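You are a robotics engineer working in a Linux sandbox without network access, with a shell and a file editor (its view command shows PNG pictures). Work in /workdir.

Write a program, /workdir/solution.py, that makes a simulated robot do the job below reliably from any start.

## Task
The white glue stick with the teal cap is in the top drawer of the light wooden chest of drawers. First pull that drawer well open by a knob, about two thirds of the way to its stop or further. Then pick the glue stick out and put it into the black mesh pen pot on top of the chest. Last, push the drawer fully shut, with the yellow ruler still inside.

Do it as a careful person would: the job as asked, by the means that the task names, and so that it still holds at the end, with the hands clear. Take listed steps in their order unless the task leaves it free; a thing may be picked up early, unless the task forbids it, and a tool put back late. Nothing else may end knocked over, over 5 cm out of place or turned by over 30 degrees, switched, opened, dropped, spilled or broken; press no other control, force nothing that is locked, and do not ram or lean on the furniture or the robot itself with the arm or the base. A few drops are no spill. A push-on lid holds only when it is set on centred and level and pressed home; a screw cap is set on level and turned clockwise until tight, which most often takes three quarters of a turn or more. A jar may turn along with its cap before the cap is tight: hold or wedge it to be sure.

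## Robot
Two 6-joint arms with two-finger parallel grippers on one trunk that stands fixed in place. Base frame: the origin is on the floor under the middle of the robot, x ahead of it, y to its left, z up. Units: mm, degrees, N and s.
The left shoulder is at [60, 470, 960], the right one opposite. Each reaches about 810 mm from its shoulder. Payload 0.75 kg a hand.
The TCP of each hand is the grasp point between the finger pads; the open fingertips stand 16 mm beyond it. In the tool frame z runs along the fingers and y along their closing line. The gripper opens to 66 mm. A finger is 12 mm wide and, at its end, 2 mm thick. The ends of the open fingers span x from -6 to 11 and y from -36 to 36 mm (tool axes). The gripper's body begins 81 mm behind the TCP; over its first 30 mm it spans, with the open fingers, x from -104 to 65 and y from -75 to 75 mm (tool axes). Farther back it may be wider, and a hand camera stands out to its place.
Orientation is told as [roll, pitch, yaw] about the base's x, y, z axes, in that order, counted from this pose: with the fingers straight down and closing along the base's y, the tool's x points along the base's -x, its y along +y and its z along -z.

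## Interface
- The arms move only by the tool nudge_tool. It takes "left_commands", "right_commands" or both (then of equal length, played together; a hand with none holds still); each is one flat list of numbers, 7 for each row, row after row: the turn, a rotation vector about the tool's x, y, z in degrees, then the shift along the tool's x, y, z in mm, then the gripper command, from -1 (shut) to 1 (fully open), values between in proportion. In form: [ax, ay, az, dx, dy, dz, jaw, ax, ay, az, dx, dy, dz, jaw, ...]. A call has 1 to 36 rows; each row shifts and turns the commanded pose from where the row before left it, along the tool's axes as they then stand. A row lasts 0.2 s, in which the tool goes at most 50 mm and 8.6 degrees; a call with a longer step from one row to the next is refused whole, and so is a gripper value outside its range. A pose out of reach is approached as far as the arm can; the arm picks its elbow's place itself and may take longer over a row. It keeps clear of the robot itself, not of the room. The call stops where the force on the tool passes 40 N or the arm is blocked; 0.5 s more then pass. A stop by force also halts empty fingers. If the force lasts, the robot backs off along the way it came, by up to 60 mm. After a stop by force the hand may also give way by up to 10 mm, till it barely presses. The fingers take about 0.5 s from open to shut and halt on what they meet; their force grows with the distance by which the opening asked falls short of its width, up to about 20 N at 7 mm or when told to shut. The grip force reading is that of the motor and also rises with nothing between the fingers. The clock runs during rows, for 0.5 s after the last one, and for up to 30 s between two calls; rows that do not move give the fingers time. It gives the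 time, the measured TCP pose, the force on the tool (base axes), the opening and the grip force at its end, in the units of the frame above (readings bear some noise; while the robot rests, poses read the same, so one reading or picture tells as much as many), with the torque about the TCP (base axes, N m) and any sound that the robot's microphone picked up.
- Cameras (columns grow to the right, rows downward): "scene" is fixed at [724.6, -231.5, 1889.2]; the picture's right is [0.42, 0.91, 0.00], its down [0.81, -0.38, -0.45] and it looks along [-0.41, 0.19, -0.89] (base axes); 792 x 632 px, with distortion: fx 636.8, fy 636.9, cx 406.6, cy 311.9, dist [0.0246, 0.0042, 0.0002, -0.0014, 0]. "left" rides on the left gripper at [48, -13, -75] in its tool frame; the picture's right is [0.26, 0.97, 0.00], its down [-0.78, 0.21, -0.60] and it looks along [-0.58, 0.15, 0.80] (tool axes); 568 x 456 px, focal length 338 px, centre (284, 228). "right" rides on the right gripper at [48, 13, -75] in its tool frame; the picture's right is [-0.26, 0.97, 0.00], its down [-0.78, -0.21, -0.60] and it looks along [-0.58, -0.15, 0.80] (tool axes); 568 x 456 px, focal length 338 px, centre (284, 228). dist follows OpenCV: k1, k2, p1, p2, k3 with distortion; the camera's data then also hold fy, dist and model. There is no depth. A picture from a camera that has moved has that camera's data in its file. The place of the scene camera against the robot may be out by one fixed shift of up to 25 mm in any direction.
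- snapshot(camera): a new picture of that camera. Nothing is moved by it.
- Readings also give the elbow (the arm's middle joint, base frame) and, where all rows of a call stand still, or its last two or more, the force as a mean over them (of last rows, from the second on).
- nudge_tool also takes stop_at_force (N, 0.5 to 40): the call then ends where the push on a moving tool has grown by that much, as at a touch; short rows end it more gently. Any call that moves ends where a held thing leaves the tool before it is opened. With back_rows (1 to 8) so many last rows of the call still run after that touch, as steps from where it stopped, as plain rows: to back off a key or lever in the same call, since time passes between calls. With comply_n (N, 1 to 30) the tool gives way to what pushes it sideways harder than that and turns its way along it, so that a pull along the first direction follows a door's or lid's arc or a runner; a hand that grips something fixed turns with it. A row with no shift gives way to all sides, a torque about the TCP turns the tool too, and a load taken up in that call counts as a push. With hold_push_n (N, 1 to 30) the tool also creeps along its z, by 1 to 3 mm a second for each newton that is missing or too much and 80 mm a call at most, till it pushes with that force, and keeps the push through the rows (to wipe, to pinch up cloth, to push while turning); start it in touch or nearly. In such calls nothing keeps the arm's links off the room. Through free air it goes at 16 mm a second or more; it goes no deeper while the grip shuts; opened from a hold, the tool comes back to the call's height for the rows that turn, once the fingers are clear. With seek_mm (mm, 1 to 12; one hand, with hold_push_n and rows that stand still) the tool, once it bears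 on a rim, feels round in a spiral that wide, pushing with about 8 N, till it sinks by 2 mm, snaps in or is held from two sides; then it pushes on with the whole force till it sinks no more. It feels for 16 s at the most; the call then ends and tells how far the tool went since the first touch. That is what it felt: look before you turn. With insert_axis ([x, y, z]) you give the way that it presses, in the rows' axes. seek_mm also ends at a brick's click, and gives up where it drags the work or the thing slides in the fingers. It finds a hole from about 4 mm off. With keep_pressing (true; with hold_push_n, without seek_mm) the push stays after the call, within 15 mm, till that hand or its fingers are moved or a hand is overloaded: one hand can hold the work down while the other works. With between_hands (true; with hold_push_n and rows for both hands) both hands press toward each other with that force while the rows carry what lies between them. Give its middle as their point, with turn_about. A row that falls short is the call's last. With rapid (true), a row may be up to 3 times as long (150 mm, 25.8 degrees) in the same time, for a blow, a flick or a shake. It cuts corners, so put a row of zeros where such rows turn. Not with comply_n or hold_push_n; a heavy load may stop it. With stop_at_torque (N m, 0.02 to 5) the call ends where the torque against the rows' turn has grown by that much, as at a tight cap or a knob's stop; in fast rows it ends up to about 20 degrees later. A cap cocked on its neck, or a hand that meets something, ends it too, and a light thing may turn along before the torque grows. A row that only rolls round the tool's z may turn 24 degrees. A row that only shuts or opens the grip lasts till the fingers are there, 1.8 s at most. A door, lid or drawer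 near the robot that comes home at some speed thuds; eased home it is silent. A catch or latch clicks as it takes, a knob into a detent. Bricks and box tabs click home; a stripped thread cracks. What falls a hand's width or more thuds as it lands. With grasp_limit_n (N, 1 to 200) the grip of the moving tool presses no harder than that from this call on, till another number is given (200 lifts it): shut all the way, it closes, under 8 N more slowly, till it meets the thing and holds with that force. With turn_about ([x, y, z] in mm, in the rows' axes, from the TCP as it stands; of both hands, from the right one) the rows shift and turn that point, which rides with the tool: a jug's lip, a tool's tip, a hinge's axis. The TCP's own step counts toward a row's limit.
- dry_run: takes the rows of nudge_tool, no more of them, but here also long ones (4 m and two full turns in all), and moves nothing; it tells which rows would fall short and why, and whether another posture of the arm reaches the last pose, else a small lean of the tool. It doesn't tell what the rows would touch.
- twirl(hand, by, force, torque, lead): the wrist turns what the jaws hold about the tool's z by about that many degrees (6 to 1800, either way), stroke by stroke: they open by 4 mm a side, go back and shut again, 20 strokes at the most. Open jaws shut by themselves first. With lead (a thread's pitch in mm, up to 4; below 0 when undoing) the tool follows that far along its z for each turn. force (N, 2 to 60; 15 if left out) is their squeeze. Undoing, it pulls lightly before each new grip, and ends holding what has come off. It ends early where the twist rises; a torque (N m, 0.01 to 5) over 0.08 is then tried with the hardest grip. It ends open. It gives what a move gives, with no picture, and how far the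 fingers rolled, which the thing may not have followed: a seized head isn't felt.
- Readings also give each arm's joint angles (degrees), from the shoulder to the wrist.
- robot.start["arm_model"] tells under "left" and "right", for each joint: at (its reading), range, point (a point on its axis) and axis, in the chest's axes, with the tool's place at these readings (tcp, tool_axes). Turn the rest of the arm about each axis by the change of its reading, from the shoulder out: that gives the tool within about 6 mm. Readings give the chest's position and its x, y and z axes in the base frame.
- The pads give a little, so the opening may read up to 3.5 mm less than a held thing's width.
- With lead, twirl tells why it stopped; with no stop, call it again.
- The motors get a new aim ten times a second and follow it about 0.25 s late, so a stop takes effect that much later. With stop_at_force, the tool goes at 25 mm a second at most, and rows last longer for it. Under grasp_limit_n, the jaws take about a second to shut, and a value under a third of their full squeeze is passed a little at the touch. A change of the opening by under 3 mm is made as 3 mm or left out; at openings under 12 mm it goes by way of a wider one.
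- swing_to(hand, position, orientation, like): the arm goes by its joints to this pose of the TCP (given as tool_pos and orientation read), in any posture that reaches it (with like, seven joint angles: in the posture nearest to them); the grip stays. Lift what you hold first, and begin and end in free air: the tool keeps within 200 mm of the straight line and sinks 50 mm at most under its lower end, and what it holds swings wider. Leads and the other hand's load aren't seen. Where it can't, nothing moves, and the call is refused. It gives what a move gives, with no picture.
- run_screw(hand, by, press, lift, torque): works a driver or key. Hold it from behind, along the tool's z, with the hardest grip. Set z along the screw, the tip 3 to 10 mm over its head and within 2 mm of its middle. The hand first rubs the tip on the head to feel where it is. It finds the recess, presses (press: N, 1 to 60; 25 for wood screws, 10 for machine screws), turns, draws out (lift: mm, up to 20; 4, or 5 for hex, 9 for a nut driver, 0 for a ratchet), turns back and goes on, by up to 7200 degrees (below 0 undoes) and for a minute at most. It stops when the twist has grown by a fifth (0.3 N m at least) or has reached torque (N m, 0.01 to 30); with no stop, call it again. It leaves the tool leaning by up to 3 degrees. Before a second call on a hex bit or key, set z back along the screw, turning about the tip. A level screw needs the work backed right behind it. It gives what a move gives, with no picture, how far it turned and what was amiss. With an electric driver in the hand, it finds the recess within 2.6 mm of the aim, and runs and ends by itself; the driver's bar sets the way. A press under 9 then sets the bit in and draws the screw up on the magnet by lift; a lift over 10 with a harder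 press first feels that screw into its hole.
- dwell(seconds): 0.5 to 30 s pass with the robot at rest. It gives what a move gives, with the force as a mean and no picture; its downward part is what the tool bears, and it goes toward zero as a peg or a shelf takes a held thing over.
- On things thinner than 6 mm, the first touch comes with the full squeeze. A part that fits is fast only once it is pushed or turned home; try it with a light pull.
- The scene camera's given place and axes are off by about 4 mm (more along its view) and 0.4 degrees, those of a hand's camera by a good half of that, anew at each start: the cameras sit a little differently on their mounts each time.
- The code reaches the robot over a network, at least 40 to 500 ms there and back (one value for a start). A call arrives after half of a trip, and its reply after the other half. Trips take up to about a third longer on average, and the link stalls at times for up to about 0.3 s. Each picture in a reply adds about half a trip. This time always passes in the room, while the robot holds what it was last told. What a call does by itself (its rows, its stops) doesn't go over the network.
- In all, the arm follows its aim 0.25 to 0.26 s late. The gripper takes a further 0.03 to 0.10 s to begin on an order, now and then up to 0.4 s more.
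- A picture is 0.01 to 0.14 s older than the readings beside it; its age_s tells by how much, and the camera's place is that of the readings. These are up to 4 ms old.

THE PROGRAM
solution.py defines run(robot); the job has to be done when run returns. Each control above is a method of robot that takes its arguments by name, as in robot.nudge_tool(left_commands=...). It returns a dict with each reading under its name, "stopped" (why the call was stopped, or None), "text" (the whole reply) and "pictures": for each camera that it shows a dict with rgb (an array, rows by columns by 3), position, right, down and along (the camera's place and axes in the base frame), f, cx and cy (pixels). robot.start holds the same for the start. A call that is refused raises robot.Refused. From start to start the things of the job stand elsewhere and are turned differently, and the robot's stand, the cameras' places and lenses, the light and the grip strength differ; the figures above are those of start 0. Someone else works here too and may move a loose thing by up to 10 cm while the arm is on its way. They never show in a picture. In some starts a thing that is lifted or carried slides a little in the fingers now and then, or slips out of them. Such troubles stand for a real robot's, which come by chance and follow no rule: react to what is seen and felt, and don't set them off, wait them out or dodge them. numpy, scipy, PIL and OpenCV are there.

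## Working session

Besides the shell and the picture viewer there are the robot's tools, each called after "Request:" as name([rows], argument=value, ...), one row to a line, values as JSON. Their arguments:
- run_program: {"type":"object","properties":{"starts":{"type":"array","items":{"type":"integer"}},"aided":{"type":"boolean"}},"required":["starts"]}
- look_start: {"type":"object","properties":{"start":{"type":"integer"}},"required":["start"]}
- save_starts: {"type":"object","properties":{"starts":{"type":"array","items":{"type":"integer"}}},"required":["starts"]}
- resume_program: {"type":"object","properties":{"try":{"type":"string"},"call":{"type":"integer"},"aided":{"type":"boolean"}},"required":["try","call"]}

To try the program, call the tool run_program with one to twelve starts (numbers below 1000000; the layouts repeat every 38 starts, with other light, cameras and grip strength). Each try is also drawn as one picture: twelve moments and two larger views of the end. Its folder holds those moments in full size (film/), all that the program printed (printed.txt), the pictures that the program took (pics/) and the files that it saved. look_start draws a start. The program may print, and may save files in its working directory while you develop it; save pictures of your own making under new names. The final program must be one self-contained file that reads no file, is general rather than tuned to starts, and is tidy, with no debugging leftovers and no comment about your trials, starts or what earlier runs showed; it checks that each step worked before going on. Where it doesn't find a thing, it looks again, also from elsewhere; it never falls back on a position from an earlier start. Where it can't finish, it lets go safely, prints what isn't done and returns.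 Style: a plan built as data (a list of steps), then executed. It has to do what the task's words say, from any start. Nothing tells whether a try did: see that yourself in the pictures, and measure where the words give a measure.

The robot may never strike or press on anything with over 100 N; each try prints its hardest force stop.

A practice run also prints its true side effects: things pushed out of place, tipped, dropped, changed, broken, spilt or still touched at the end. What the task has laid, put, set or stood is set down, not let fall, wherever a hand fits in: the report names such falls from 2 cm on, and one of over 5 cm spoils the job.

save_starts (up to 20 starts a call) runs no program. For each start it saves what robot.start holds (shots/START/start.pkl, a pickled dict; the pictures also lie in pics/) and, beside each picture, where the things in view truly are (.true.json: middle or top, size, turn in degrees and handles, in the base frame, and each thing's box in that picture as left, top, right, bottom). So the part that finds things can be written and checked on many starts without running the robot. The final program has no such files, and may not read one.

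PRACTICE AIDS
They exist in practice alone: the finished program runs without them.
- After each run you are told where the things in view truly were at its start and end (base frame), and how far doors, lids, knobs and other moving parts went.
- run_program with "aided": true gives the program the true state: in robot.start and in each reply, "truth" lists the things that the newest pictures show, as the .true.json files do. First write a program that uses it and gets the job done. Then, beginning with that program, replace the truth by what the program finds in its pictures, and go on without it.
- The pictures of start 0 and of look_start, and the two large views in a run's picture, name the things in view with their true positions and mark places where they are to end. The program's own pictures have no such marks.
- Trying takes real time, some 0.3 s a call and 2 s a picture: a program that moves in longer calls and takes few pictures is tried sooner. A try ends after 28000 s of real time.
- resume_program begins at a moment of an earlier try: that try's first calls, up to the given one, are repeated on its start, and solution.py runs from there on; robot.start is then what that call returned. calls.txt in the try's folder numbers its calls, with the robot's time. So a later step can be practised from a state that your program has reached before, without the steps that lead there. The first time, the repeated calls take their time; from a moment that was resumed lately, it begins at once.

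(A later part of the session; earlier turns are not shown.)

```bash
cd /workdir && cat src/30_arm.py
```

```text
# ---------------------------------------------------------------- the arms

class Linkage:
    """The geometry of one arm in the base frame. A pose is a place and the tool's axes."""

    UPPER, FORE, HAND, BEND = 305.9, 300.0, 199.7, 11.31
    LOW, HIGH = np.array([-92, -98, 24, -168, 12, -168]), np.array([92, 66, 165, 168, 120, 168])

    def __init__(self, side):
        mirror = -1 if side == "left" else 1
        self.signs = np.array([mirror, 1, 1, mirror, 1, mirror])
        self.shoulder = np.array([60.0, -470.0 * mirror, 960.0])

    def chain(self, joints):
        """Elbow, wrist and tool axes."""
        q = np.moveaxis(joints * self.signs, -1, 0)
        waist = about(2, q[0])
        elbow = self.shoulder + self.UPPER * (waist @ about(1, q[1] + self.BEND))[..., 2]
        forearm = waist @ about(1, q[1] + q[2])
        return elbow, elbow + self.FORE * forearm[..., 2], forearm @ about(2, q[3]) @ about(1, q[4]) @ about(2, q[5])

    def pose(self, joints):
        _, wrist, axes = self.chain(joints)
        return wrist + self.HAND * axes[..., 2], axes

    def solve(self, place, axes):
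        """The joints for a pose; one that is too far off gives a straight elbow, which has no slack."""
        def angle(a, b, opposite):
            return np.degrees(np.arccos(np.clip((a * a + b * b - opposite ** 2) / (2 * a * b), -1, 1)))

        def bearing(y, x):
            return np.degrees(np.arctan2(y, x))

        x, y, z = np.moveaxis(place - self.HAND * axes[..., 2] - self.shoulder, -1, 0)
        reach, waist = np.sqrt(x * x + y * y + z * z), bearing(y, x)
        lift = bearing(np.hypot(x, y), z) - angle(reach, self.UPPER, self.FORE) - self.BEND
        elbow = 180 - angle(self.UPPER, self.FORE, reach) + self.BEND
        wrist = np.swapaxes(about(2, waist) @ about(1, lift + elbow), -1, -2) @ axes
        return self.signs * np.stack([waist, lift, elbow, bearing(wrist[..., 1, 2], wrist[..., 0, 2]),
                                      np.degrees(np.arccos(np.clip(wrist[..., 2, 2], -1, 1))),
                                      bearing(wrist[..., 2, 1], -wrist[..., 2, 0])], -1)

    def slack(self, joints):
        """Degrees that are left to the nearest end of a joint's useful range."""
        return np.minimum(joints - self.LOW, self.HIGH - joints).min(-1)

    def between(self, start, end, pace):
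        """Joints from start to end, without the first, with the tool going at most pace mm a step."""
        place, axes = self.pose(np.linspace(start, end, 11))
        shift = np.linalg.norm(np.diff(place, axis=0), axis=1).max()
        turn = max(np.linalg.norm(spin_of(np.swapaxes(axes[:-1], 1, 2) @ axes[1:]), axis=1).max(),
                   np.abs(end - start).max() / 10)
        return np.linspace(start, end, 2 + int(10 * max(shift, 5 * turn) / pace))[1:]


class Room:
    """What is known about the chest and the things; gap tells how far points are from all that."""

    ROBOT = np.array([PLATE, [(-60, 370, 835), (140, 570, 1000)], [(-60, -570, 835), (140, -370, 1000)],
                      [(-260, -600, 835), (-120, 600, 2000)]])

    def __init__(self):
        self.origin, self.axes = np.zeros(3), np.eye(3)
        self.opening, self.opening_spread = 0.0, 1.0
        self.pot, self.stick, self.holder = None, None, None

    def from_base(self, points):
        return (points - self.origin) @ self.axes

    def to_base(self, points):
        return self.origin + points @ self.axes.T

    def note_opening(self, opening, spread):
        self.opening, self.opening_spread = float(np.clip(opening, 0, DRAWER_TRAVEL)), max(spread, 1.0)

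    def widest_opening(self):
        """How far the drawer can go before it meets the robot or its stop."""
        openings = np.arange(1, DRAWER_TRAVEL + 1)
        edge = line((FACE_U, -FACE_HALF, PLATE[0, 2]), (FACE_U, FACE_HALF, PLATE[0, 2]))
        gaps = box_distance(self.to_base(edge + openings[:, None, None] * OUT), PLATE).min(1)
        return float(np.cumprod(gaps > 0).sum())

    def in_pot(self, stick):
        return stick is not None and stick[0, 2] > POT_RIM - 20 and np.linalg.norm(stick[0, :2] - self.pot) < POT_RADIUS

    def has_place_for(self, stick):
        """Whether a stick can be there: in the pot, or else clear of it and of the chest."""
        points = np.linspace(*stick, 9)[1:-1]
        from_pot = segment_distance(points, *np.array([(*self.pot, TOP_Z), (*self.pot, POT_RIM)])) - POT_RADIUS
        return self.in_pot(stick) or min(from_pot.min(), box_distance(points, chest_boxes(self.opening)).min()) > 2

    def kept_clear(self, opening):
        """Boxes that the arms stay out of: other things stand on the back of the top, tall ones farthest back."""
        behind_pot = 0 if self.pot is None else self.pot[0] - POT_RADIUS - 10
        boxes = [[(TOP_BACK, -TOP_HALF - 20, TOP_Z), (min(-160, behind_pot), TOP_HALF, 1330)],
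                 [(TOP_BACK, -TOP_HALF, TOP_Z), (-100, TOP_HALF, 965)]]
        if self.stick is None and self.holder is None:
            boxes.append([(BOX_BACK, -BOX_HALF, BOX_FLOOR), (FACE_BACK + opening, BOX_HALF, BOX_RIM)])
        return np.array(boxes)

    def gap(self, points, opening, ignore):
        boxes = [*chest_boxes(opening), *self.kept_clear(opening)]
        for centre in knob_centres(opening)[2 if "knob" in ignore else 0:4]:
            boxes.append(centre + [(FACE_U, -KNOB_RADIUS, -KNOB_RADIUS), (8, KNOB_RADIUS, KNOB_RADIUS)])
        gaps = [box_distance(points, boxes), box_distance(self.to_base(points), self.ROBOT)]
        if self.pot is not None:
            from_wall = np.hypot(points[..., 0] - self.pot[0], points[..., 1] - self.pot[1]) - POT_RADIUS + 1
            gaps.append(np.hypot(from_wall, np.maximum(points[..., 2] - POT_RIM, 0)) - 1)
        if self.stick is not None and "stick" not in ignore:
            gaps.append(segment_distance(points, *np.linspace(*self.stick, 17)[[1, -2]]) - STICK_RADIUS)
        return np.min(gaps, 0)


class Arm:
    """One arm. Joints are as read; poses are where the hand truly is, in the chest's frame.

    The belief holds the errors of the six joints and of the chest's place.
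    """

    SPREAD = [1.2, 0.8, 0.8, 3.0, 2.0, 3.0, 10.0, 10.0, 4.0]
    HOME = np.array([0.0, -19.3, 90.8, 0, 108.9, 0])
    # How far each joint's command runs ahead before the joint's friction gives.
    PLAY = np.array([0.15, 1.0, 0.4, 0.2, 0.25, 0.15])
    # How far a free joint may rest from its command.
    SAG = np.array([1.5, 3.5, 2.0, 3.0, 2.5, 3.0])

    def __init__(self, robot, side, room):
        self.robot, self.side, self.room, self.linkage = robot, side, room, Linkage(side)
        self.belief, self.other = Belief.around(0, self.SPREAD), None
        self.jaw, self.load, self.strain = 1.0, None, np.zeros(6)
        self.read(robot.start)
        self.aim = self.joints_at_look = self.joints
        self.told_mount = Camera.of(robot.start["pictures"][side]).inside(*self.linkage.pose(self.joints))
        self.mount_change, self.mount_score = np.zeros(6), 0

    # Where the arm is.

    def read(self, reply):
        roll, pitch, yaw = reply[f"{self.side}_orientation"]
        axes = about(2, yaw) @ about(1, pitch) @ about(0, roll) @ np.diag([-1, 1, -1])
        self.joints = self.linkage.solve(np.array(reply[f"{self.side}_tool_pos"]), axes)
        self.width = reply[f"{self.side}_grip_width"]

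    def pose(self, joints=None, errors=None):
        joints = self.joints if joints is None else joints
        errors = self.belief.mean if errors is None else errors
        place, axes = self.linkage.pose(joints + errors[:6])
        return self.room.from_base(place) + errors[6:9], self.room.axes.T @ axes

    def solve(self, place, axes):
        errors = self.belief.mean
        return self.linkage.solve(self.room.to_base(place - errors[6:]), self.room.axes @ axes) - errors[:6]

    def spheres(self, joints, width, ignore=()):
        """Centres and radii of spheres that cover the hand, its load and the arm."""
        place, axes = self.pose(joints)
        elbow, wrist, _ = self.linkage.chain(joints + self.belief.mean[:6])
        links = [wrist + share * (elbow - wrist) for share in (0.2, 0.4, 0.6, 0.8, 1)]
        links += [elbow + share * (self.linkage.shoulder - elbow) for share in (0.2, 0.4)]
        local, radii = hand_spheres(width)
        load = [] if self.load is None or "load" in ignore else list(np.linspace(*self.load, 9)[1:-1])
        local = np.vstack([local, *load])
        centres = np.concatenate([place[..., None, :] + local @ np.swapaxes(axes, -1, -2),
                                  self.room.from_base(np.stack(links, -2)) + self.belief.mean[6:]], -2)
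        return centres, np.concatenate([radii, [STICK_RADIUS] * len(load), [45.0] * len(links)])

    def gaps(self, joints, width=None, opening=None, ignore=(), other_joints=None):
        """For each posture and sphere: the gap to the room, the other arm and its own forearm."""
        centres, radii = self.spheres(joints, self.width if width is None else width, ignore)
        gaps = self.room.gap(centres, self.room.opening if opening is None else opening, ignore) - radii
        others, other_radii = self.other.spheres(self.other.joints if other_joints is None else other_joints, JAW_MAX)
        apart = cdist([*others[-7:], others[0], *others[other_radii >= 30][:7:2]], centres.reshape(-1, 3)).min(0)
        gaps = np.minimum(gaps, apart.reshape(gaps.shape) - radii - 100)
        body = (radii > STICK_RADIUS) & (radii < 25)
        forearm = segment_distance(centres[..., body, :], centres[..., -7:-6, :], centres[..., -3:-2, :])
        gaps[..., body] = np.minimum(gaps[..., body], 3 * (forearm - radii[body] - 25))
        return gaps

    def clearance(self, *posture, **surroundings):
        return self.gaps(*posture, **surroundings).min(-1)

    def ease(self, pose, width, opening=None, ignore=()):
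        """For many poses: the lesser of slack and clearance, with the other arm at home; -inf if out of reach."""
        joints = self.solve(*pose)
        slack = self.linkage.slack(joints)
        ease, reached = np.full(len(slack), -np.inf), slack > 0
        if reached.any():
            ease[reached] = np.minimum(slack[reached], self.clearance(joints[reached], width, opening, ignore, self.HOME))
        return ease

    def is_home(self):
        return np.abs(self.joints - self.HOME).max() < 5

    def holds(self, radius):
        """Whether the fingers are as far apart as on a round thing of this radius."""
        return -7 < self.width - 2 * radius < 3

    def give(self, force):
        """How far the command must run ahead for a level force: the arm is stiff along its reach, soft across it."""
        reach = unit((self.pose()[0] - self.room.from_base(self.linkage.shoulder)) * (1, 1, 0))
        return 1.6 * force - 1.4 * (force @ reach) * reach

    def faded(self, joints):
        """The belief as it holds for another posture than that of the last look."""
        fade = 0.01 + min(0.12, np.abs(joints - self.joints_at_look).max() / 500)
        return Belief(self.belief.mean, (1 - fade) * self.belief.cov + fade * np.diag(np.square(self.SPREAD)))

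    def doubt(self, joints):
        """How far the hand is likely to be from where it is thought to be, in this posture."""
        steps = np.linalg.cholesky(self.faded(joints).cov).T
        moved = [self.pose(joints, self.belief.mean + step)[0] for step in steps]
        return np.linalg.norm(moved - self.pose(joints)[0], 2)

    def margin(self, joints):
        """The gap to keep in free moves to this posture."""
        return np.clip(2 * self.doubt(joints), 14, 40)

    # Seeing.

    def mount(self):
        return self.told_mount.nudged(self.mount_change)

    def calibrate_mount(self, raw):
        """The open fingers in a picture tell how the camera truly sits on the hand."""
        fingers = finger_outline()
        match = EdgeMatch(Picture(raw["rgb"]), lambda change: (self.told_mount.nudged(change), fingers),
                          Belief.around(0, [0.2] * 3 + [2.0] * 3), 900, noise=1.5)
        if match.score > self.mount_score:
            self.mount_change, self.mount_score = match.belief.mean, match.score

    def see_load(self, raw):
        """Corrects where the stick sits between the fingers, in which it may slide and swivel."""
        view = View(self.mount(), Picture(raw["rgb"], free_of_fingers(self.mount(), self.width, None)))
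        along = unit(self.load[1] - self.load[0])
        slid = [(self.load + slide * along - STICK_IN_HAND) @ about(1, swivel).T + STICK_IN_HAND
                for slide, swivel in combinations((0, 12, 24), (-25, 0, 25))]
        score, stick = sharpened(view, slid, (5, 0.7, 5), 1, 10)
        if score > GOOD_STICK_MATCH:
            self.load = stick * (1, 0, 1)

    def look(self, raw=None):
        """Corrects the belief and the drawer's opening by a picture, a new one unless it is given."""
        raw = raw or self.robot.snapshot(camera=self.side)["pictures"][self.side]
        if self.width > JAW_MAX - 2:
            self.calibrate_mount(raw)
        if self.load is not None:
            self.see_load(raw)
        match, fresh = self.match(raw, self.faded(self.joints)), self.match(raw, Belief.around(0, self.SPREAD))
        if fresh.score > 1.5 * max(match.score, 10) + 25:
            match = fresh
        sure = match.score > GOOD_MATCH
        if sure:
            self.belief, self.joints_at_look = match.belief.first(9), self.joints
            self.room.note_opening(match.belief.mean[9], np.sqrt(match.belief.cov[9, 9]))
        return View(match.model(np.append(self.belief.mean, 0))[0], match.picture, sure)

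    def match(self, raw, belief):
        """Matches the chest to one of this hand's pictures."""
        told, mount = Camera.of(raw), self.mount()
        axes = told.axes.T @ self.told_mount.axes
        joints = self.linkage.solve(told.place - axes @ self.told_mount.place, axes)
        chest = ChestOutline(mount.outside(*self.pose(joints)).place, self.room.opening)
        return EdgeMatch(Picture(raw["rgb"], free_of_fingers(mount, self.width, self.load)),
                         lambda numbers: (mount.outside(*self.pose(joints, numbers)), chest.at(numbers[9])),
                         belief.joined([self.room.opening], [self.room.opening_spread]))

    # Moving.

    def send(self, path, **options):
        """Commands these joints, a row each. Tells whether the rows ran to their end."""
        for first in range(0, len(path), 36):
            aims = np.vstack([self.aim, path[first:first + 36]])
            places, axes = self.linkage.pose(aims)
            back = np.swapaxes(axes[:-1], 1, 2)
            rows = np.column_stack([spin_of(back @ axes[1:]), turned(back, np.diff(places, axis=0)),
                                    np.full(len(back), self.jaw)])
            reply = self.robot.nudge_tool(**{f"{self.side}_commands": rows.ravel().tolist()}, **options)
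            self.read(reply)
            self.aim, self.strain = (self.joints, np.zeros(6)) if reply["stopped"] else (aims[-1], self.strains(aims, 1)[-1])
            if self.load is not None and (not self.holds(STICK_RADIUS) or "left the tool" in (reply["stopped"] or "")):
                self.load = None
                raise Failure("it slipped out of the fingers")
            if reply["stopped"]:
                return False
        return True

    def strains(self, path, gain):
        """How much of each joint's play is taken up along a path whose steps count gain times."""
        return np.array(list(itertools.accumulate(
            gain * np.diff(path, axis=0), lambda strain, step: np.clip(strain + step, -self.PLAY, self.PLAY),
            initial=self.strain)))[1:]

    def grip(self, width):
        """Moves the fingers. On letting go the robot may shift its command, which a slight wiggle then brings out."""
        self.jaw = 2 * width / JAW_MAX - 1
        self.send(self.aim + np.outer((0, 0, 0, 0, 0.03, 0), np.eye(6)[0]))

    def relax(self):
        """Takes the command back to where the arm is, so that it presses on nothing."""
        self.send(self.linkage.between(self.aim, self.joints, 10))

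    def slide(self, place, axes, pace=10, within=np.inf):
        """Goes straight to a pose, and makes up for what the joints lag till it is within so far of it.

        The joints' friction alone can stop a move, so it goes on after a stop, twice at most.
        """
        stops = 0
        for _ in range(5):
            start = self.pose()
            length = max(np.linalg.norm(place - start[0]), 5 * np.linalg.norm(spin_of(start[1].T @ axes)))
            path = np.vstack([self.joints, self.solve(*straight(start, (place, axes), 2 + int(length / pace)))])
            if (self.linkage.slack(path[1:]).min() < min(self.linkage.slack(self.joints), 0) - 4
                    or np.abs(np.diff(path, axis=0)).max() > 20):
                raise Failure("a straight move is out of reach")
            sag = self.aim - self.joints - self.strain
            went = self.send(path[1:] + sag + self.strains(path, self.PLAY / 0.15))
            if np.linalg.norm(self.pose()[0] - place) < (within if went else min(within, 10)):
                return
            stops, pace = stops + (not went), 6
            if stops > 2:
                raise Failure("the hand met something")
        if np.linalg.norm(self.pose()[0] - place) > within + 5:
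            raise Failure("the hand did not get to its goal")

    def way_out(self, joints, width, ignore=()):
        """The end of the straight move from a posture, with or without a tilt, that gets the hand clearest."""
        (place, axes), at_start = self.pose(joints), self.gaps(joints, width, ignore=ignore)
        ways = combinations((0, 1, 2), (0, 1, 2), (-1, 0, 1), (-1, 0, 1)) @ [-axes[:, 2], UP, OUT / 2, SIDEWAYS / 2]
        lengths, tilts = np.arange(6, 151, 6), np.array([0, -0.18, 0.18])[:, None, None]
        places, all_axes = np.broadcast_arrays(
            (place + lengths[:, None] * unit(ways[np.linalg.norm(ways, axis=1) > 0.9])[:, None])[..., None],
            axes @ about(1, tilts * lengths))
        paths = self.solve(places[..., 0], all_axes)
        reached = self.linkage.slack(paths) > min(0, self.linkage.slack(joints) - 1)
        reached &= np.abs(np.diff(paths, axis=-2, prepend=paths[..., :1, :])).max(-1) < 7
        reached = reached.cumprod(-1) > 0
        gaps = np.full(reached.shape + at_start.shape, -100.0)
        gaps[reached] = self.gaps(paths[reached], width, ignore=ignore)
        closer = np.maximum(np.minimum(at_start, 10) - gaps, 0).max(-1)
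        risk = closer ** 2 / 4 + closer * (gaps.min(-1) < 1) * 4 + np.maximum(10 - gaps.min(-1), 0) / 8
        worth = np.minimum(gaps.min(-1), 45) - risk.cumsum(-1) - lengths / 20 - 15 * np.abs(tilts)
        best = np.unravel_index(worth.argmax(), worth.shape)
        return (places[best][:, 0], all_axes[best]) if reached.any() else (place, axes)

    def withdraw(self):
        """Takes the hand out of a tight place."""
        for enough in (40, 12, 12):
            if self.clearance(self.joints) < enough:
                self.slide(*self.way_out(self.joints, self.width), within=15)

    def route(self, goal):
        """Stations on a way to these joints that keeps clear of everything, or None."""
        margin = self.margin(goal)
        need = np.clip(self.clearance(np.array([self.joints, goal])).min() - 1, 0, margin)
        random = np.random.default_rng(0)
        vias = random.dirichlet([0.6] * 3, 150) @ [self.joints, goal, self.HOME]
        vias += random.normal((0, -8, 0, 0, 0, 0), (10, 12, 12, 10, 10, 10), vias.shape)
        vias = vias[(self.linkage.slack(vias) > 0) & (self.clearance(vias) > margin)][:60]
        stations = np.vstack([self.joints, goal, vias])
        lengths = np.linalg.norm((stations[:, None] - stations) * (1, 1, 1, 0.4, 0.4, 0.2), axis=-1) + 10
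        cleared = set()
        for _ in range(300):
            before, way = dijkstra(lengths, indices=1, return_predecessors=True)[1], [0]
            while before[way[-1]] >= 0:
                way.append(before[way[-1]])
            for leg in sorted(set(zip(way, way[1:])) - cleared):
                if self.clearance(self.linkage.between(*stations[list(leg)], 12)).min() < need:
                    lengths[leg], lengths[leg[::-1]] = 0, 0
                    break
                cleared.add(leg)
            else:
                return stations[way[1:]] if way[-1] == 1 else None
        return None

    def travel(self, goal):
        """Goes to these joints through free air; after a stop or a miss it goes on more slowly."""
        for pace in (28, 14, 9):
            if self.clearance(self.joints) < 6:
                self.withdraw()
            if (np.abs(self.aim - self.joints) > self.SAG).any():
                self.aim = self.joints + self.strain
            stations = self.route(goal)
            if stations is None:
                raise Failure("there is no free way for the arm")
            if (all(self.send(self.linkage.between(self.aim, station, pace)) for station in stations)
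                    and (np.abs(self.joints - goal) < self.SAG + 1).all()):
                return
        raise Failure("the arm did not get to its goal")
```

```bash
cd /workdir && cat src/35_plans.py && cat devlog.py && cat sm.sh
```

```text
# ---------------------------------------------------------------- choosing how to hold things

KNOB_IN_HAND, STICK_IN_HAND = np.array([2.5, 0.0, 1.0]), np.array([2.5, 0.0, 4.0])
STAND_OFF, PICK_WIDTHS, RELEASE_WIDTH = 80.0, (52.0, 41.0, 34.0), 36.0
# How far the command may have to run ahead of the soft arm before the drawer follows.
ARM_GIVE = 25.0
LEAST_EASE = -3.0


def backed(pose, distance):
    """A pose drawn back along the fingers."""
    return pose[0] - distance * pose[1][..., 2], pose[1]


def knob_pose(knob, opening, axes):
    return knob_centres(opening)[knob] - axes @ KNOB_IN_HAND, axes


def plan_stroke(arms, start, goal):
    """The arm, knob and tool axes that take the drawer nearest to an opening in one go, and how far that is."""
    openings = np.linspace(start, goal, 2 + int(abs(goal - start) / 15))
    lead = np.sign(goal - start) * ARM_GIVE
    roll, lean = combinations(range(0, 360, 10), range(-55, 56, 5)).T
    closing = about(0, roll)[..., 1]
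    all_axes = hand_axes(closing, spin(lean[:, None] * closing) @ -OUT)
    options = []
    for arm, knob in itertools.product(arms, (0, 1)):
        def ease(axes, opening):
            hold = knob_pose(knob, opening, axes)
            return np.min([arm.ease(backed(hold, back), JAW_MAX, opening, ["knob", "stick"]) for back in (0, STAND_OFF)], 0)

        least, left = ease(all_axes, start), np.arange(len(all_axes))
        for opening in openings[1:]:
            left = left[least[left] > 0]
            pulling = arm.linkage.slack(arm.solve(*knob_pose(knob, opening + lead, all_axes[left])))
            least[left] = np.min([least[left], ease(all_axes[left], opening), 3 + pulling], 0)
            left = left[least[left] > 0]
            if not len(left):
                break
            worth = np.minimum(least[left], 3) * 5 - np.abs(lean[left]) * 0.4
            options.append((abs(opening - start) / 2 + 40 * (opening == goal) + worth.max() - arm.doubt(arm.joints),
                            arm, knob, all_axes[left[worth.argmax()]], opening))
    if not options:
        raise Failure("no knob can be reached")
    return max(options, key=lambda option: option[0])[1:]


def comfort(ease):
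    """What so much room is worth to a plan, from 0 down. At a pinch it may use up the hand's safety margin."""
    return np.where(ease > LEAST_EASE, -0.25 * np.maximum(12 - ease, 0) ** 2, -np.inf)


def upright(load, heading, lean, foot):
    """Poses in which a load has its foot at a place and leans by so much; above 0, toward the hand."""
    along = load[1] - load[0]
    angle = np.degrees(np.arctan2(-along[0], along[2]))
    closing = about(2, heading)[..., 1]
    axes = hand_axes(closing, spin((angle + np.copysign(1, angle) * lean)[..., None] * closing) @ -UP)
    return foot - axes @ load[1], axes


def plan_into_pot(arm, load, pot):
    """The worth of the best way to take a load over the pot's rim and down to just above its floor.

    With it comes a function that gives the two poses of that way for any load and place of the pot.
    """
    heading, lean, fall, shift = combinations(range(0, 360, 10), range(-10, 21, 5), (5, 10, 15, 22, 36), (-8, 0, 8, 16)).T
    away = upright(load, heading, lean + 30, 0)[1][..., 2] * (1, 1, 0)
    foot = np.outer(POT_FLOOR + fall, UP) + shift[:, None] * unit(away)
    at_rim = shift - (POT_RIM - POT_FLOOR - fall) * np.tan(np.radians(lean))

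    def way(chosen, load, pot):
        return [upright(load, heading[chosen], np.minimum(lean[chosen] + 15, 25), np.array([*pot, POT_RIM + 25])),
                upright(load, heading[chosen], lean[chosen], foot[chosen] + (*pot, 0))]

    worth = comfort(POT_RADIUS - 2 - STICK_RADIUS - np.maximum(np.abs(shift), np.abs(at_rim)) - 3)
    slack = arm.linkage.slack(arm.solve(*way(..., load, pot)[0]))
    worth += np.where(slack > 0, comfort(slack), -np.inf)
    worth -= 0.5 * fall + np.maximum(fall - 15, 0) + 0.1 * np.abs(lean)
    left = np.flatnonzero(np.isfinite(worth))
    worth[left] += comfort(arm.ease(way(left, load, pot)[1], RELEASE_WIDTH, ignore=["load", "stick"]))
    return worth.max(), functools.partial(way, worth.argmax())


def plan_onto_floor(arm, load, spot):
    """The same for standing a load on the drawer's floor."""
    heading = np.arange(0.0, 360, 10)

    def way(chosen, load):
        return [upright(load, heading[chosen], 0 * heading[chosen], np.array([*spot, BOX_FLOOR + height]))
                for height in (45, 2)]

    worth = comfort(np.min([arm.ease(pose, PICK_WIDTHS[1], ignore=["load", "stick"]) for pose in way(..., load)], 0))
    return worth.max(), functools.partial(way, worth.argmax())


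def plan_relay(arm, load, relays):
    """Of relay spots, each with the worth of going on from there: the best to stand a load on, and its worth."""
    return max(((plan_onto_floor(arm, load, spot)[0] + worth, spot) for worth, spot in relays),
               key=lambda relay: relay[0], default=(-np.inf, None))


class Grasp:
    """A pinch across the stick, so deep below the top of its cap and at this angle to its axis.

    The fingers come open to this width, from the side that has most room.
    """

    def __init__(self, arm, width, depth, angle, stick):
        self.arm, self.width, self.depth, self.angle = arm, width, depth, angle
        along = unit(stick[1] - stick[0])
        closing = circle(np.zeros(3), along, 1, 72)
        self.axes = hand_axes(closing, spin(angle * closing) @ along)
        ease = np.full(len(closing), np.inf)
        # Round a lying stick, the fingertips have to come close to the floor.
        for back in (0 if is_standing(stick) else 6, STAND_OFF, 35):
            left, (places, axes) = ease > LEAST_EASE, backed(self.pose(stick), back)
            ease[left] = np.minimum(ease[left], arm.ease((places[left], axes[left]), width, ignore=["stick"]))
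        worth = comfort(ease) - 0.02 * np.abs(arm.solve(*self.pose(stick)) - arm.HOME).max(1)
        self.axes = self.axes[worth.argmax()]
        self.worth = worth.max() - 0.1 * depth - 0.8 * max(18 - depth, 0) - 0.05 * abs(angle) - 0.03 * (PICK_WIDTHS[0] - width) ** 2
        self.load = (stick - self.pose(stick)[0]) @ self.axes

    def pose(self, stick):
        in_hand = STICK_IN_HAND if is_standing(stick) else STICK_IN_HAND + (0, 0, 3)
        return stick[0] + self.depth * unit(stick[1] - stick[0]) - self.axes @ in_hand, self.axes


def grasps_of(arms, stick, widths=PICK_WIDTHS, depths=(13, 18, 28, 50), spacing=5):
    """The grasps that there is room for, from the best one down."""
    grasps = [Grasp(*choice, stick) for choice in itertools.product(arms, widths, depths, range(-80, 81, spacing))]
    return sorted((grasp for grasp in grasps if np.isfinite(grasp.worth)), key=lambda grasp: -grasp.worth)


def best_grasp(grasps, worth_after):
    """The grasp that is best together with what follows it, and the worth of both."""
    best, most = None, -np.inf
    for grasp in grasps:
        if grasp.worth > most and (worth := grasp.worth + worth_after(grasp)) > most:
            best, most = grasp, worth
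    return best, most


class Planner:
    """Tells what grasps and places are worth for getting the stick into a pot."""

    def __init__(self, arms, pot):
        self.arms, self.pot, self.known = arms, pot, {}

    def into_pot(self, grasp):
        kind = grasp.arm, grasp.depth, grasp.angle
            self.known[kind] = plan_into_pot(grasp.arm, grasp.load, self.pot)[0]
        return self.known[kind]

    def relays(self, spots):
        """The spots from which a standing stick is best taken to the pot, each after its worth."""
        worths = [best_grasp(grasps_of(self.arms, standing_stick(spot, BOX_FLOOR), PICK_WIDTHS[:1], (18,), 10),
                             self.into_pot)[1] for spot in spots]
        return [(worth, spot) for worth, spot in zip(worths, spots) if worth > max(worths) - 15]
# ---- development logging
import pickle, time, traceback, copy
np.set_printoptions(suppress=True, linewidth=220, precision=1)
LOG = []
SAB = [None, False]
TRACE = []
_print = print
def trace(*a): TRACE.append(' '.join(str(x) for x in a))
def print(*a, **k): trace('PRINT', *a); _print(*a, **k)
class Spy:
    def __init__(s, r): s.r = r; s.start = r.start; s.truth = r.start.get('truth') or []; s.n = 0; s.Refused = r.Refused; s.frame = None; s.seen = {}; s.note()
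    def note(s):
        for t in s.truth:
            s.seen[t['name']] = t
            if t['name'] == 'top chest drawer' and s.frame is None:
                u = unit(np.array(t['axis'])); s.frame = np.array(t['handles']).mean(0) * (1, 1, 0) - u * t['now'], np.column_stack([u, np.cross(UP, u), UP])
    def at(s, name):
        for t in s.truth:
            if t['name'] == name and s.frame: return (np.array(t['centre']) - s.frame[0]) @ s.frame[1], t.get('tilt')
    def nudge_tool(s, **k):
        if SAB[0] is not None and SAB[1] and len(next(iter(k.values()))) > 56:
            (key, rows), = k.items(); n = max(1, int(len(rows) / 7 * SAB[0])); SAB[0] = None
            s.r.nudge_tool(**{key: rows[:7 * n]}); s.n += 1
            r = s.last = dict(s.r.nudge_tool(**{key: [0, 0, 0, 0, 0, 0, 0.2] * 4 + [0, 0, 0, 0, 0, 0, -1] * 4}), stopped='the held thing left the tool'); s.n += 1
            trace('SABOTAGE'); return r
        r = s.r.nudge_tool(**k); s.n += 1; s.last = r
        if r['stopped']: trace('   STOPPED', r['stopped'][:110])
        for l in r['text'].split('\n'):
            if not l.startswith(('time', 'left', 'right', 'chest', 'stop')): trace('   SOUND', l[:160])
        return r
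    def dwell(s, **k): s.n += 1; return s.r.dwell(**k)
    def snapshot(s, **k):
        r = s.r.snapshot(**k); s.n += 1; s.truth = r.get('truth') or []; s.raw = r['pictures'][k['camera']]; s.note(); return r
def tr(arm_or_job, name):
    for t in arm_or_job.robot.truth:
        if t['name'] == name: return t
def slim(raw): return {k: v for k, v in raw.items() if k != 'rgb'}
def state(room): return {k: (getattr(v, 'side', v)) for k, v in room.__dict__.items()}
def lshow(l): return None if l is None else f'{l[0]} ang {np.degrees(np.arctan2(l[0,0]-l[1,0], l[1,2]-l[0,2])):.0f}'
_look, _send, _match, _over, _sp, _ss, _sl = Arm.look, Arm.send, Arm.match, Job.look_over, Job.see_pot, Job.see_stick, Arm.see_load
def look(self, raw=None):
    before = dict(side=self.side, belief=(self.belief.mean.copy(), self.belief.cov.copy()), room=state(self.room), width=self.width, load=self.load, joints=self.joints.copy(), at_look=self.joints_at_look.copy())
    p0 = self.pose(); self.scores = []
    v = _look(self, raw); p1 = self.pose(); d = tr(self, 'top chest drawer')
    LOG.append(dict(before, n=self.robot.n, raw=slim(raw or self.robot.raw), mount=self.mount_change.copy(), told=(self.told_mount.place, self.told_mount.axes), cam=(v.camera.place, v.camera.axes), after=self.belief.mean.copy(), opening=self.room.opening, truth=self.robot.truth, sure=v.sure, load_after=self.load))
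    trace(f'  #{self.robot.n} look {self.side} scores {np.round(self.scores)} err {self.belief.mean} t {self.room.opening:.1f}+-{self.room.opening_spread:.1f} true {d and d["now"]} jump {p1[0]-p0[0]} at {p1[0]} doubt {self.doubt(self.joints):.0f}')
    if self.load is not None: trace(f'     load {lshow(before["load"])} -> {lshow(self.load)} centre {p1[0] + p1[1] @ self.load.mean(0)} tilt {np.degrees(np.arccos((p1[1] @ unit(self.load[0] - self.load[1]))[2] * .99999)):.0f} true {self.robot.at("glue stick")}')
    return v
def over(self, raw=None):
    before = dict(side='scene', room=state(self.room)); v = _over(self, raw); d = tr(self, 'top chest drawer')
    LOG.append(dict(before, n=self.robot.n, raw=slim(raw or self.robot.raw), cam=(v.camera.place, v.camera.axes), opening=self.room.opening, truth=self.robot.truth, free=np.packbits(v.picture.free > 0.5)))
    trace(f'  #{self.robot.n} scene t {self.room.opening:.1f}+-{self.room.opening_spread:.1f} true {d and d["now"]}')
    return v
def sp(self, view):
    r = _sp(self, view); trace(f'     pot {r} {self.room.pot} true {self.robot.at("pen pot")}'); return r
def ss(self, view):
    r = _ss(self, view); s = self.room.stick; trace(f'     stick {r} {None if s is None else s.mean(0)} true {self.robot.at("glue stick")}'); return r
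def match(self, raw, b):
    m = _match(self, raw, b); self.__dict__.setdefault('scores', []).append(m.score); return m
def send(self, path, **k):
    ok = _send(self, path, **k); r = self.robot.last; p = self.pose()
    trace(f'  #{self.robot.n} {self.side[0]} {len(path)} at {p[0]} lag {self.pose(self.aim)[0]-p[0]} q {self.joints.round().astype(int)} off {self.aim-self.joints} F {(np.array(r[self.side+"_force"])@self.room.axes).round().astype(int)} w {self.width} {r[self.side+"_gripper_force"]:.0f} T {r["time"]}')
    return ok
Arm.look, Arm.send, Arm.match, Job.look_over, Job.see_pot, Job.see_stick = look, send, match, over, sp, ss
_put = Job.put
def put(self):
    SAB[1] = True
    try: return _put(self)
    finally: SAB[1] = False
Job.put = put
def brief(y):
    if isinstance(y, Grasp): return f'Grasp({y.arm.side} w{y.width} d{y.depth} a{y.angle} z{(y.axes[:,2]*10).round(1)} {y.worth:.0f})'
    if isinstance(y, (tuple, list)): return [brief(z) for z in y]
    if isinstance(y, np.ndarray) and y.shape == (3, 3): return (y[:, 2] * 10).round(1).tolist()
    if isinstance(y, np.ndarray): return y.round(1).tolist()
    if isinstance(y, float): return round(float(y), 1)
    if isinstance(y, (View, functools.partial)): return '.'
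    return getattr(y, 'side', y)
def traced(f, name, args=True):
    def g(*a, **k):
        t0 = time.process_time()
        if args: trace('>', name, brief(a[1:]))
        r = f(*a, **k)
        if r is not None and not isinstance(r, View) or time.process_time() - t0 > 10: trace('<', name, str(brief(r))[:300], f'cpu {time.process_time()-t0:.1f}')
        return r
    g.__name__ = name
    return g
for name in 'find_chest find_pot find_stick view_of grip_knob drag stroke pull_to free_spots choose_grasp pick take put stand_on_floor set_down clear_hands recover give_up'.split(): setattr(Job, name, traced(getattr(Job, name), name))
Arm.withdraw = traced(Arm.withdraw, 'withdraw')
plan_stroke = traced(plan_stroke, 'plan_stroke', False)
PLAN = [Step(s.name, getattr(Job, s.act.__name__), s.is_done) for s in PLAN]
_run = run
def run(robot):
    spy = Spy(robot)
    try: _run(spy)
    except BaseException: print(traceback.format_exc())
    open('trace.txt', 'w').write('\n'.join(TRACE) + '\n')
    pickle.dump(LOG, open('log.pkl', 'wb'))
#!/bin/bash
# summary of traces
for r in "$@"; do echo "== $r"; grep -E "^(< (choose|plan_stroke|free_spots_)|> (take|set_down|stand_on|recover|give)|PRINT|   STOPPED|   SOUND|     load|     pot)" runs/$r/trace.txt | sed -E 's/stopped in row [0-9]+ //; s/\(the readings.*//; s/\(array//; s/np\.(float|int)64//g' | cut -c1-${W:-170}; done
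```

```bash
cd /workdir && cat src/20_vision.py
```

```text
# ---------------------------------------------------------------- cameras and pictures

class Camera:
    """A lens at a place; the rows of axes are the picture's right, its down and the line of sight."""

    def __init__(self, lens, place, axes):
        self.lens, self.place, self.axes = lens, place, axes

    @classmethod
    def of(cls, picture):
        left, _, right = np.linalg.svd(np.array([picture["right"], picture["down"], picture["along"]]))
        return cls(picture, np.array(picture["position"], float), left @ right)

    def nudged(self, change):
        """Turned by the first three numbers and shifted by the next three."""
        return Camera(self.lens, self.place + change[3:6], self.axes @ spin(change[:3]).T)

    def inside(self, origin, axes):
        """The same camera told in the frame that has this origin and these axes."""
        return Camera(self.lens, (self.place - origin) @ axes, self.axes @ axes)

    def outside(self, origin, axes):
        """The reverse of inside."""
        return Camera(self.lens, origin + axes @ self.place, self.axes @ axes.T)

    def depth(self, points):
        return (points - self.place) @ self.axes[2]

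    def project(self, points):
        local = (points - self.place) @ self.axes.T
        depth = np.maximum(local[..., 2], 1.0)
        x, y = np.clip(local[..., 0] / depth, -20, 20), np.clip(local[..., 1] / depth, -20, 20)
        lens = self.lens
        if lens.get("dist") is not None:
            k1, k2, p1, p2, k3 = lens["dist"]
            r2 = np.minimum(x * x + y * y, 1.5)
            gain = 1 + r2 * (k1 + r2 * (k2 + r2 * k3))
            x, y = (x * gain + 2 * p1 * x * y + p2 * (r2 + 2 * x * x),
                    y * gain + p1 * (r2 + 2 * y * y) + 2 * p2 * x * y)
        return np.stack([lens["f"] * x + lens["cx"], lens.get("fy", lens["f"]) * y + lens["cy"]], -1)

    def rays(self, pixels):
        """The ways in which pixels look, each 1 mm deep (the slight distortion is left out)."""
        flat = (np.asarray(pixels) - (self.lens["cx"], self.lens["cy"])) / self.lens["f"]
        return flat @ self.axes[:2] + self.axes[2]

    def on_level(self, pixels, height):
        rays = self.rays(pixels)
        return self.place + rays * (height - self.place[2]) / rays[..., 2:]


def sample(image, pixels, mode=cv2.INTER_LINEAR):
    """The image at an array of pixels; zero outside it."""
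    flat = pixels.reshape(-1, pixels.shape[-2], 2).astype(np.float32)
    values = cv2.remap(image, flat[..., 0], flat[..., 1], mode)
    return values.reshape(pixels.shape[:-1] + image.shape[2:])


class Picture:
    """A picture with its gradients of lightness and warmth, and the part that no finger covers."""

    DIRECTIONS = 12

    def __init__(self, rgb, free=None):
        self.colour = cv2.GaussianBlur(np.asarray(rgb, np.float32), (0, 0), 1.0)
        total = self.colour.sum(2) + 40
        self.lightness = np.log(total)
        self.warmth = (self.colour[..., 0] - self.colour[..., 2]) / total
        self.gradients = np.dstack([cv2.Sobel(plane, -1, dx, 1 - dx) / 8
                                    for plane in (self.lightness, 3 * self.warmth) for dx in (1, 0)])
        self.free = np.ones(total.shape, np.float32) if free is None else free

    @staticmethod
    def strength(gradients, normal):
        """How clear an edge across this normal is, from 0 to 1."""
        gx, gy, nx, ny = gradients[..., 0::2], gradients[..., 1::2], normal[..., :1], normal[..., 1:]
        excess = np.linalg.norm(gx * nx + gy * ny, axis=-1) - 2 * np.linalg.norm(gy * nx - gx * ny, axis=-1)
        excess = np.maximum(excess - 0.006, 0)
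        return excess / (excess + 0.03)

    def edge_maps(self):
        angles = np.arange(self.DIRECTIONS) * np.pi / self.DIRECTIONS
        normals = np.column_stack([np.cos(angles), np.sin(angles)]).astype(np.float32)
        return [cv2.GaussianBlur(self.strength(self.gradients, n) * self.free, (0, 0), 1.5) for n in normals]

    def nearest_edges(self, pixels, normals, reach):
        """For each pixel: how far along its normal the best edge lies, and how clear it is."""
        offsets = np.arange(-reach, reach + 0.1, 0.5)
        probes = pixels[:, None] + offsets[:, None] * normals[:, None]
        clear = self.strength(sample(self.gradients, probes), normals[:, None]) * sample(self.free, probes)
        peaks = np.zeros_like(clear)
        peaks[:, 1:-1] = clear[:, 1:-1] * (clear[:, 1:-1] >= clear[:, 2:]) * (clear[:, 1:-1] > clear[:, :-2])
        best = (peaks * np.exp(-0.5 * (offsets / (0.6 * reach)) ** 2)).argmax(1)
        return offsets[best], peaks[np.arange(len(pixels)), best]


class Belief:
    """Some numbers and their covariance."""

    def __init__(self, mean, cov):
        self.mean, self.cov = np.array(mean, float), np.array(cov, float)

    @classmethod
    def around(cls, mean, spread):
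        return cls(np.zeros(len(spread)) + mean, np.diag(np.square(spread)))

    def joined(self, mean, spread):
        """With further numbers that are independent of these."""
        both = Belief.around(np.append(self.mean, mean), np.append(0 * self.mean, spread))
        both.cov[:len(self.mean), :len(self.mean)] = self.cov
        return both

    def first(self, count):
        return Belief(self.mean[:count], self.cov[:count, :count])


class EdgeMatch:
    """Finds the numbers for which an outline lies on the edges in a picture.

    model(numbers) gives a camera and an outline. The result is in belief; score is about the number
    of outline points that lie on a clear edge.
    """

    def __init__(self, picture, model, prior, draws=3000, noise=3.0):
        self.picture, self.model, self.prior, self.noise = picture, model, prior, noise
        self.firmness = np.linalg.inv(prior.cov)
        starts = [prior.mean] + (self.guesses(draws) if draws else [])
        self.score, self.belief = max((self.refined(start) for start in starts), key=lambda found: found[0])

    def surprise(self, numbers):
        change = numbers - self.prior.mean
        return 0.5 * ((change @ self.firmness) * change).sum(-1)

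    def in_view(self, numbers, margin=0, spacing=7):
        """The outline's points that show, thinned out evenly, with their pixels and normals."""
        camera, outline = self.model(numbers)
        pixels = camera.project(outline.points)
        size = np.array(self.picture.free.shape[::-1])
        shown = np.flatnonzero((camera.depth(outline.points) > 20)
                               & ((pixels > -margin) & (pixels < size + margin)).all(1))
        shown = shown[~hidden(outline.points[shown], camera.place, outline.boxes)]
        chosen = shown[np.unique(pixels[shown] // spacing @ (1, 1000), return_index=True)[1]]
        along = unit(camera.project(outline.points[chosen] + 0.05 * outline.tangents[chosen]) - pixels[chosen] + 1e-9)
        return chosen, pixels[chosen], along[:, ::-1] * (-1, 1)

    def slopes(self, numbers, chosen, pixels):
        moved = [self.model(numbers + step) for step in 0.01 * np.eye(len(numbers))]
        return np.stack([camera.project(outline.points[chosen]) - pixels for camera, outline in moved], -1) / 0.01

    def guesses(self, draws, most=10):
        """A random search from coarse to fine; gives a few guesses that differ from one another."""
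        chosen, pixels, normals = self.in_view(self.prior.mean, margin=60, spacing=10)
        if len(chosen) < 8:
            return []
        slopes = self.slopes(self.prior.mean, chosen, pixels)
        direction = np.round(np.arctan2(normals[:, 1], normals[:, 0]) / np.pi * Picture.DIRECTIONS).astype(int)
        random, root = np.random.default_rng(0), np.linalg.cholesky(self.prior.cov)
        edge_maps, changes = self.picture.edge_maps(), np.zeros((draws // 30, len(root)))
        for spread, blur in ((1.0, 12), (0.3, 6), (0.12, 4)):
            changes = np.repeat(changes[:draws // 30], 30, 0)
            changes += spread * random.normal(size=changes.shape) @ root.T
            disc = cv2.getStructuringElement(cv2.MORPH_ELLIPSE, (blur + 1, blur + 1))
            maps = np.stack([np.pad(cv2.GaussianBlur(cv2.dilate(m, disc), (0, 0), blur / 2), 1) for m in edge_maps])
            at = np.round(pixels + 1 + np.einsum("pak,nk->npa", slopes, changes)).astype(int)
            at = np.clip(at, 0, np.array(maps.shape[:0:-1]) - 1)
            scores = maps[direction % Picture.DIRECTIONS, at[..., 1], at[..., 0]].sum(1)
            changes = changes[np.argsort(self.surprise(self.prior.mean + changes) - scores)]
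        across, kept = np.einsum("pak,pa->pk", slopes, normals), []
        for change in changes[:draws // 10]:
            if len(kept) < most and all(np.sqrt(np.mean((across @ (change - other)) ** 2)) > 3 for other in kept):
                kept.append(change)
        return [self.prior.mean + change for change in kept]

    def refined(self, numbers):
        for reach in (9, 6, 4, 3, 3):
            chosen, pixels, normals = self.in_view(numbers)
            if len(chosen) < 8:
                return -np.inf, self.prior
            offsets, clear = self.picture.nearest_edges(pixels, normals, reach)
            across = np.einsum("pak,pa->pk", self.slopes(numbers, chosen, pixels), normals)
            step = np.zeros(len(numbers))
            for _ in range(3):
                weights = clear / (1 + ((offsets - across @ step) * 3 / reach) ** 2) / self.noise ** 2
                firmness = across.T @ (across * weights[:, None]) + self.firmness
                step = np.linalg.solve(firmness, across.T @ (weights * offsets)
                                       - self.firmness @ (numbers - self.prior.mean))
            numbers = numbers + step
        misses = (offsets - across @ step) / 1.5
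        score = (clear * np.exp(-0.5 * misses ** 2) - 0.1 * sample(self.picture.free, pixels)).sum()
        return score - self.surprise(numbers), Belief(numbers, np.linalg.inv(firmness))


class View:
    """A picture with its camera in the chest's frame; sure tells whether the chest confirmed that camera."""

    def __init__(self, camera, picture, sure=True):
        self.camera, self.picture, self.sure = camera, picture, sure


def free_of_fingers(camera, width, load):
    """The part of a hand camera's picture that fingers and load leave free; all is in the tool frame."""
    covered = np.zeros(camera.lens["rgb"].shape[:2], np.uint8)
    finger = np.vstack([finger_section(z, width) for z in (TIP_Z, -32, -48, -58)])
    bodies = [finger, finger * (1, -1, 1)]
    if load is not None:
        bodies.append(stick_contour(camera.place, load))
    for corners in bodies:
        cv2.fillConvexPoly(covered, cv2.convexHull(camera.project(corners).astype(np.int32)), 1)
    return 1 - cv2.dilate(covered, np.ones((13, 13), np.uint8)).astype(np.float32)


# ---------------------------------------------------------------- finding things

def yellowness(picture):
    """How much yellower each pixel is than the grey things in the picture."""
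    red, green, blue = np.moveaxis(picture.colour + 15, -1, 0)
    yellow = np.log(red * green / blue ** 2)
    return yellow - np.float32(np.percentile(yellow, 30))


def chest_guesses(camera, picture):
    """Rough places (x, y, heading) where the chest would cover the wood in a picture from the base frame."""
    height, width = picture.free.shape
    pixels = np.mgrid[5:width:14, 5:height:14].T
    yellow, free = sample(cv2.blur(yellowness(picture), (7, 7)), pixels).ravel(), sample(picture.free, pixels).ravel()
    ends = camera.place + 4000 * camera.rays(pixels.reshape(-1, 2))
    body = np.array([[(TOP_BACK, -TOP_HALF, SEAM_HEIGHTS[-1]), (TOP_FRONT, TOP_HALF, TOP_Z)]])
    random, found = np.random.default_rng(0), []
    for least_yellow, heading in itertools.product((0.13, 0.22, 0.33), (100, 140, 180, 220, 260)):
        worth = (np.clip((yellow - least_yellow) / 0.08 + 0.5, 0, 1) - 0.4) * free

        def cover(place):
            origin, axes = chest_frame(place)
            facing_robot = origin @ axes[:, 0] < 0
            return facing_robot * worth[hidden((ends - origin) @ axes, (camera.place - origin) @ axes, body)].sum()

        places = np.array([(650.0, 0, heading)])
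        for scale in (1, 0.3, 0.15, 0.08, 0.04, 0.02):
            tried = places[random.integers(len(places), size=200)] + scale * random.normal(0, (250, 450, 12), (200, 3))
            places = np.array(sorted([*places, *tried], key=cover, reverse=True)[:6])
        if all(np.abs(places[0] - other).max() > 12 for other in found):
            found.append(places[0])
    return found


def find_pot(view, last_spot):
    """Where the pot stands on the chest's top, or None. Its floor and its rim are dark, the wood round it is light."""
    camera, picture = view.camera, view.picture
    spots = np.mgrid[TOP_BACK + 30:TOP_FRONT - 20:6, 30 - TOP_HALF:TOP_HALF - 30:6, :1].reshape(3, -1).T[:, None]

    def on_ring(image, radius, height):
        points = spots + circle(height * UP, UP, radius, 16)
        return sample(image * picture.free, camera.project(points)) * (camera.depth(points) > 20)

    wood = on_ring(picture.lightness, 0, TOP_Z)[on_ring(1, 0, TOP_Z) > 0.99]
    if not len(wood) or camera.place[2] < POT_RIM:
        return None
    dark = np.clip((np.percentile(wood, 70) - picture.lightness - 0.7) / 0.5, -0.5, 0.5).astype(np.float32)
    likely = (on_ring(dark, 18, POT_FLOOR) + on_ring(dark, 34, POT_FLOOR) - on_ring(dark, POT_RADIUS + 10, TOP_Z)
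              + on_ring(cv2.dilate(dark, np.ones((5, 5))), POT_RADIUS - 2, POT_RIM)).mean(1)

    def match_near(spot, spread):
        return EdgeMatch(picture, lambda centre: (camera, pot_outline(centre)), Belief.around(spot, [spread] * 2), 600, 1.5)

    matches = []
    while len(matches) < 3 and likely.max() > 0.3:
        spot = spots[likely.argmax(), 0]
        matches.append(match_near(spot[:2], 6))
        likely[np.linalg.norm(spots[:, 0] - spot, axis=1) < 20] = 0
    for match in sorted(matches, key=lambda match: -match.score):
        if match.score > max(15, 0.4 * len(match.in_view(match.belief.mean)[0])):
            return match.belief.mean
    # A pot that the hand partly hides is still where it was if the rest of its outline shows there.
    if last_spot is not None:
        match = match_near(last_spot, 1)
        if match.score > 6 and match.score > 0.35 * sample(picture.free, match.in_view(match.belief.mean)[1]).sum():
            return last_spot
    return None


class TealPatch:
    """A patch of the cap's colour in a view, against which places of the stick are tried."""

    def __init__(self, view, cool, box, middle):
        low, size = box[:2], box[2:4]
        self.view, self.middle, self.step = view, middle, max(1.0, size.max() / 25)
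        rim = 4 + 0.6 * size.max()
        self.pixels = np.stack(np.meshgrid(*map(np.arange, low - rim, low + size + rim, [self.step] * 2)), -1).reshape(-1, 2)
        cool, self.free = sample(cool, self.pixels), sample(view.picture.free, self.pixels)
        around, peak = np.clip(np.median(cool), -0.25, 0.1), np.percentile(cool[cool > 0.1], 85)
        self.teal = np.clip(((cool - around) / (peak - around) - 0.15) / 0.3, 0, 1) * self.free

    @classmethod
    def all_in(cls, view):
        red, green, blue = np.moveaxis(np.log(view.picture.colour + 12), -1, 0)
        cool = np.minimum(green, blue) - red - 0.5 * np.abs(green - blue)
        count, labels, boxes, middles = cv2.connectedComponentsWithStats(np.uint8(cool * view.picture.free > 0.2))
        strong = np.bincount(labels[cool * view.picture.free > 0.29], minlength=count)
        return [cls(view, cool, boxes[k], middles[k]) for k in np.argsort(-strong)[:3] if strong[k] >= 12]

    def cover(self, stick):
        """For each pixel, from 0 to 1: whether this stick's cap would cover it."""
        camera, ways = self.view.camera, circle(np.zeros(3), UP, 1, 32)[:, :2].T
        reach = (camera.project(stick_contour(camera.place, stick, CAP_LENGTH)) @ ways).max(0)
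        return np.clip(0.5 - (self.pixels @ ways - reach).max(1) / (2 * self.step), 0, 1)

    def fit(self, stick_at, numbers, spread, boxes=()):
        """The numbers for which stick_at(numbers) covers the patch best, and how well, from 0 to 1."""
        camera, start = self.view.camera, np.array(numbers)
        for _ in range(2):
            cap = stick_at(numbers)[0] + CAP_LENGTH / 2 * unit(np.diff(stick_at(numbers), axis=0)[0])
            points = camera.place + (camera.depth(cap) - STICK_RADIUS) * camera.rays(self.pixels)
            shown = self.free * ~hidden(points, camera.place, boxes)
            numbers = least_squares(lambda x: np.append(shown * (self.cover(stick_at(x)) - self.teal), (x - start) / spread),
                                    numbers, x_scale=spread, xtol=1e-4, max_nfev=25).x
        cover = shown * self.cover(stick_at(numbers))
        return numbers, np.minimum(cover, self.teal).sum() / np.maximum(cover, self.teal * (self.teal > 0.4)).sum()


def stick_guesses(view, opening):
    """Ways in which the stick may stand or lie, in the drawer or on the top, each with how well it fits the view."""
    camera, boxes, guesses = view.camera, chest_boxes(opening), []
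    floors = [(BOX_FLOOR, (BOX_BACK + opening, -BOX_HALF), (FACE_BACK + opening, BOX_HALF)),
              (TOP_Z, (TOP_BACK, -TOP_HALF), (TOP_FRONT, TOP_HALF))]
    for patch, (level, low, high) in itertools.product(TealPatch.all_in(view), floors):
        def spot_at(height):
            spot = camera.on_level(patch.middle, level + height)
            return [spot[:2]] if camera.depth(spot) > 20 and (low < spot[:2]).all() and (spot[:2] < high).all() else []

        for spot in spot_at(STICK_LENGTH - CAP_LENGTH / 2) or spot_at(STICK_LENGTH):
            spot, quality = patch.fit(lambda x: standing_stick(x, level), spot, [40, 40], boxes)
            guesses.append((quality, standing_stick(spot, level)))
        for spot in spot_at(STICK_RADIUS):
            numbers, quality = max((patch.fit(lambda x: lying_stick(x, level), [*spot, heading], [40, 40, 90], boxes)
                                    for heading in (0, 60, 120)), key=lambda fit: fit[1])
            ways_round = [lying_stick(numbers + (0, 0, turn), level) for turn in (0, 180)]
            guesses.append((quality, sharpened(view, ways_round, (3, 3, 2), 2, 8, boxes)[1]))
    return guesses


def sharpened(view, sticks, shift, axis, swivel, boxes=()):
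    """The best fit to a view's edges among sticks that may be off by a shift and a swivel about a coordinate axis.

    Gives its score and the stick. Unlike the cap's colour, the edges also tell how far away it is.
    """
    def moved(stick, numbers):
        cap = np.linspace(*stick, 6)[1]
        return (stick - cap) @ about(axis, numbers[3]).T + cap + numbers[:3]

    def fit(stick):
        match = EdgeMatch(view.picture, lambda x: (view.camera, stick_outline(view.camera.place, moved(stick, x), boxes)),
                          Belief.around(0, [*shift, swivel]), 900, noise=1.5)
        return match.score, moved(stick, match.belief.mean)

    return max(map(fit, sticks), key=lambda found: found[0])


def bare(view, spots, boxes, radius=30):
    """For each spot on a floor: whether the view shows it, evenly coloured like most of that floor."""
    camera, picture = view.camera, view.picture
    points = spots[:, None] + np.vstack([circle(np.zeros(3), UP, share * radius, 16) for share in (0.3, 0.65, 1)])
    pixels = camera.project(points)
    shown = (sample(picture.free, pixels).min(1) > 0.99) & ~hidden(spots, camera.place, boxes)
    if not shown.any():
        return shown
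    yellow = sample(yellowness(picture), pixels)
    return shown & (np.abs(yellow - np.median(yellow[shown])).max(1) < 0.4)
```

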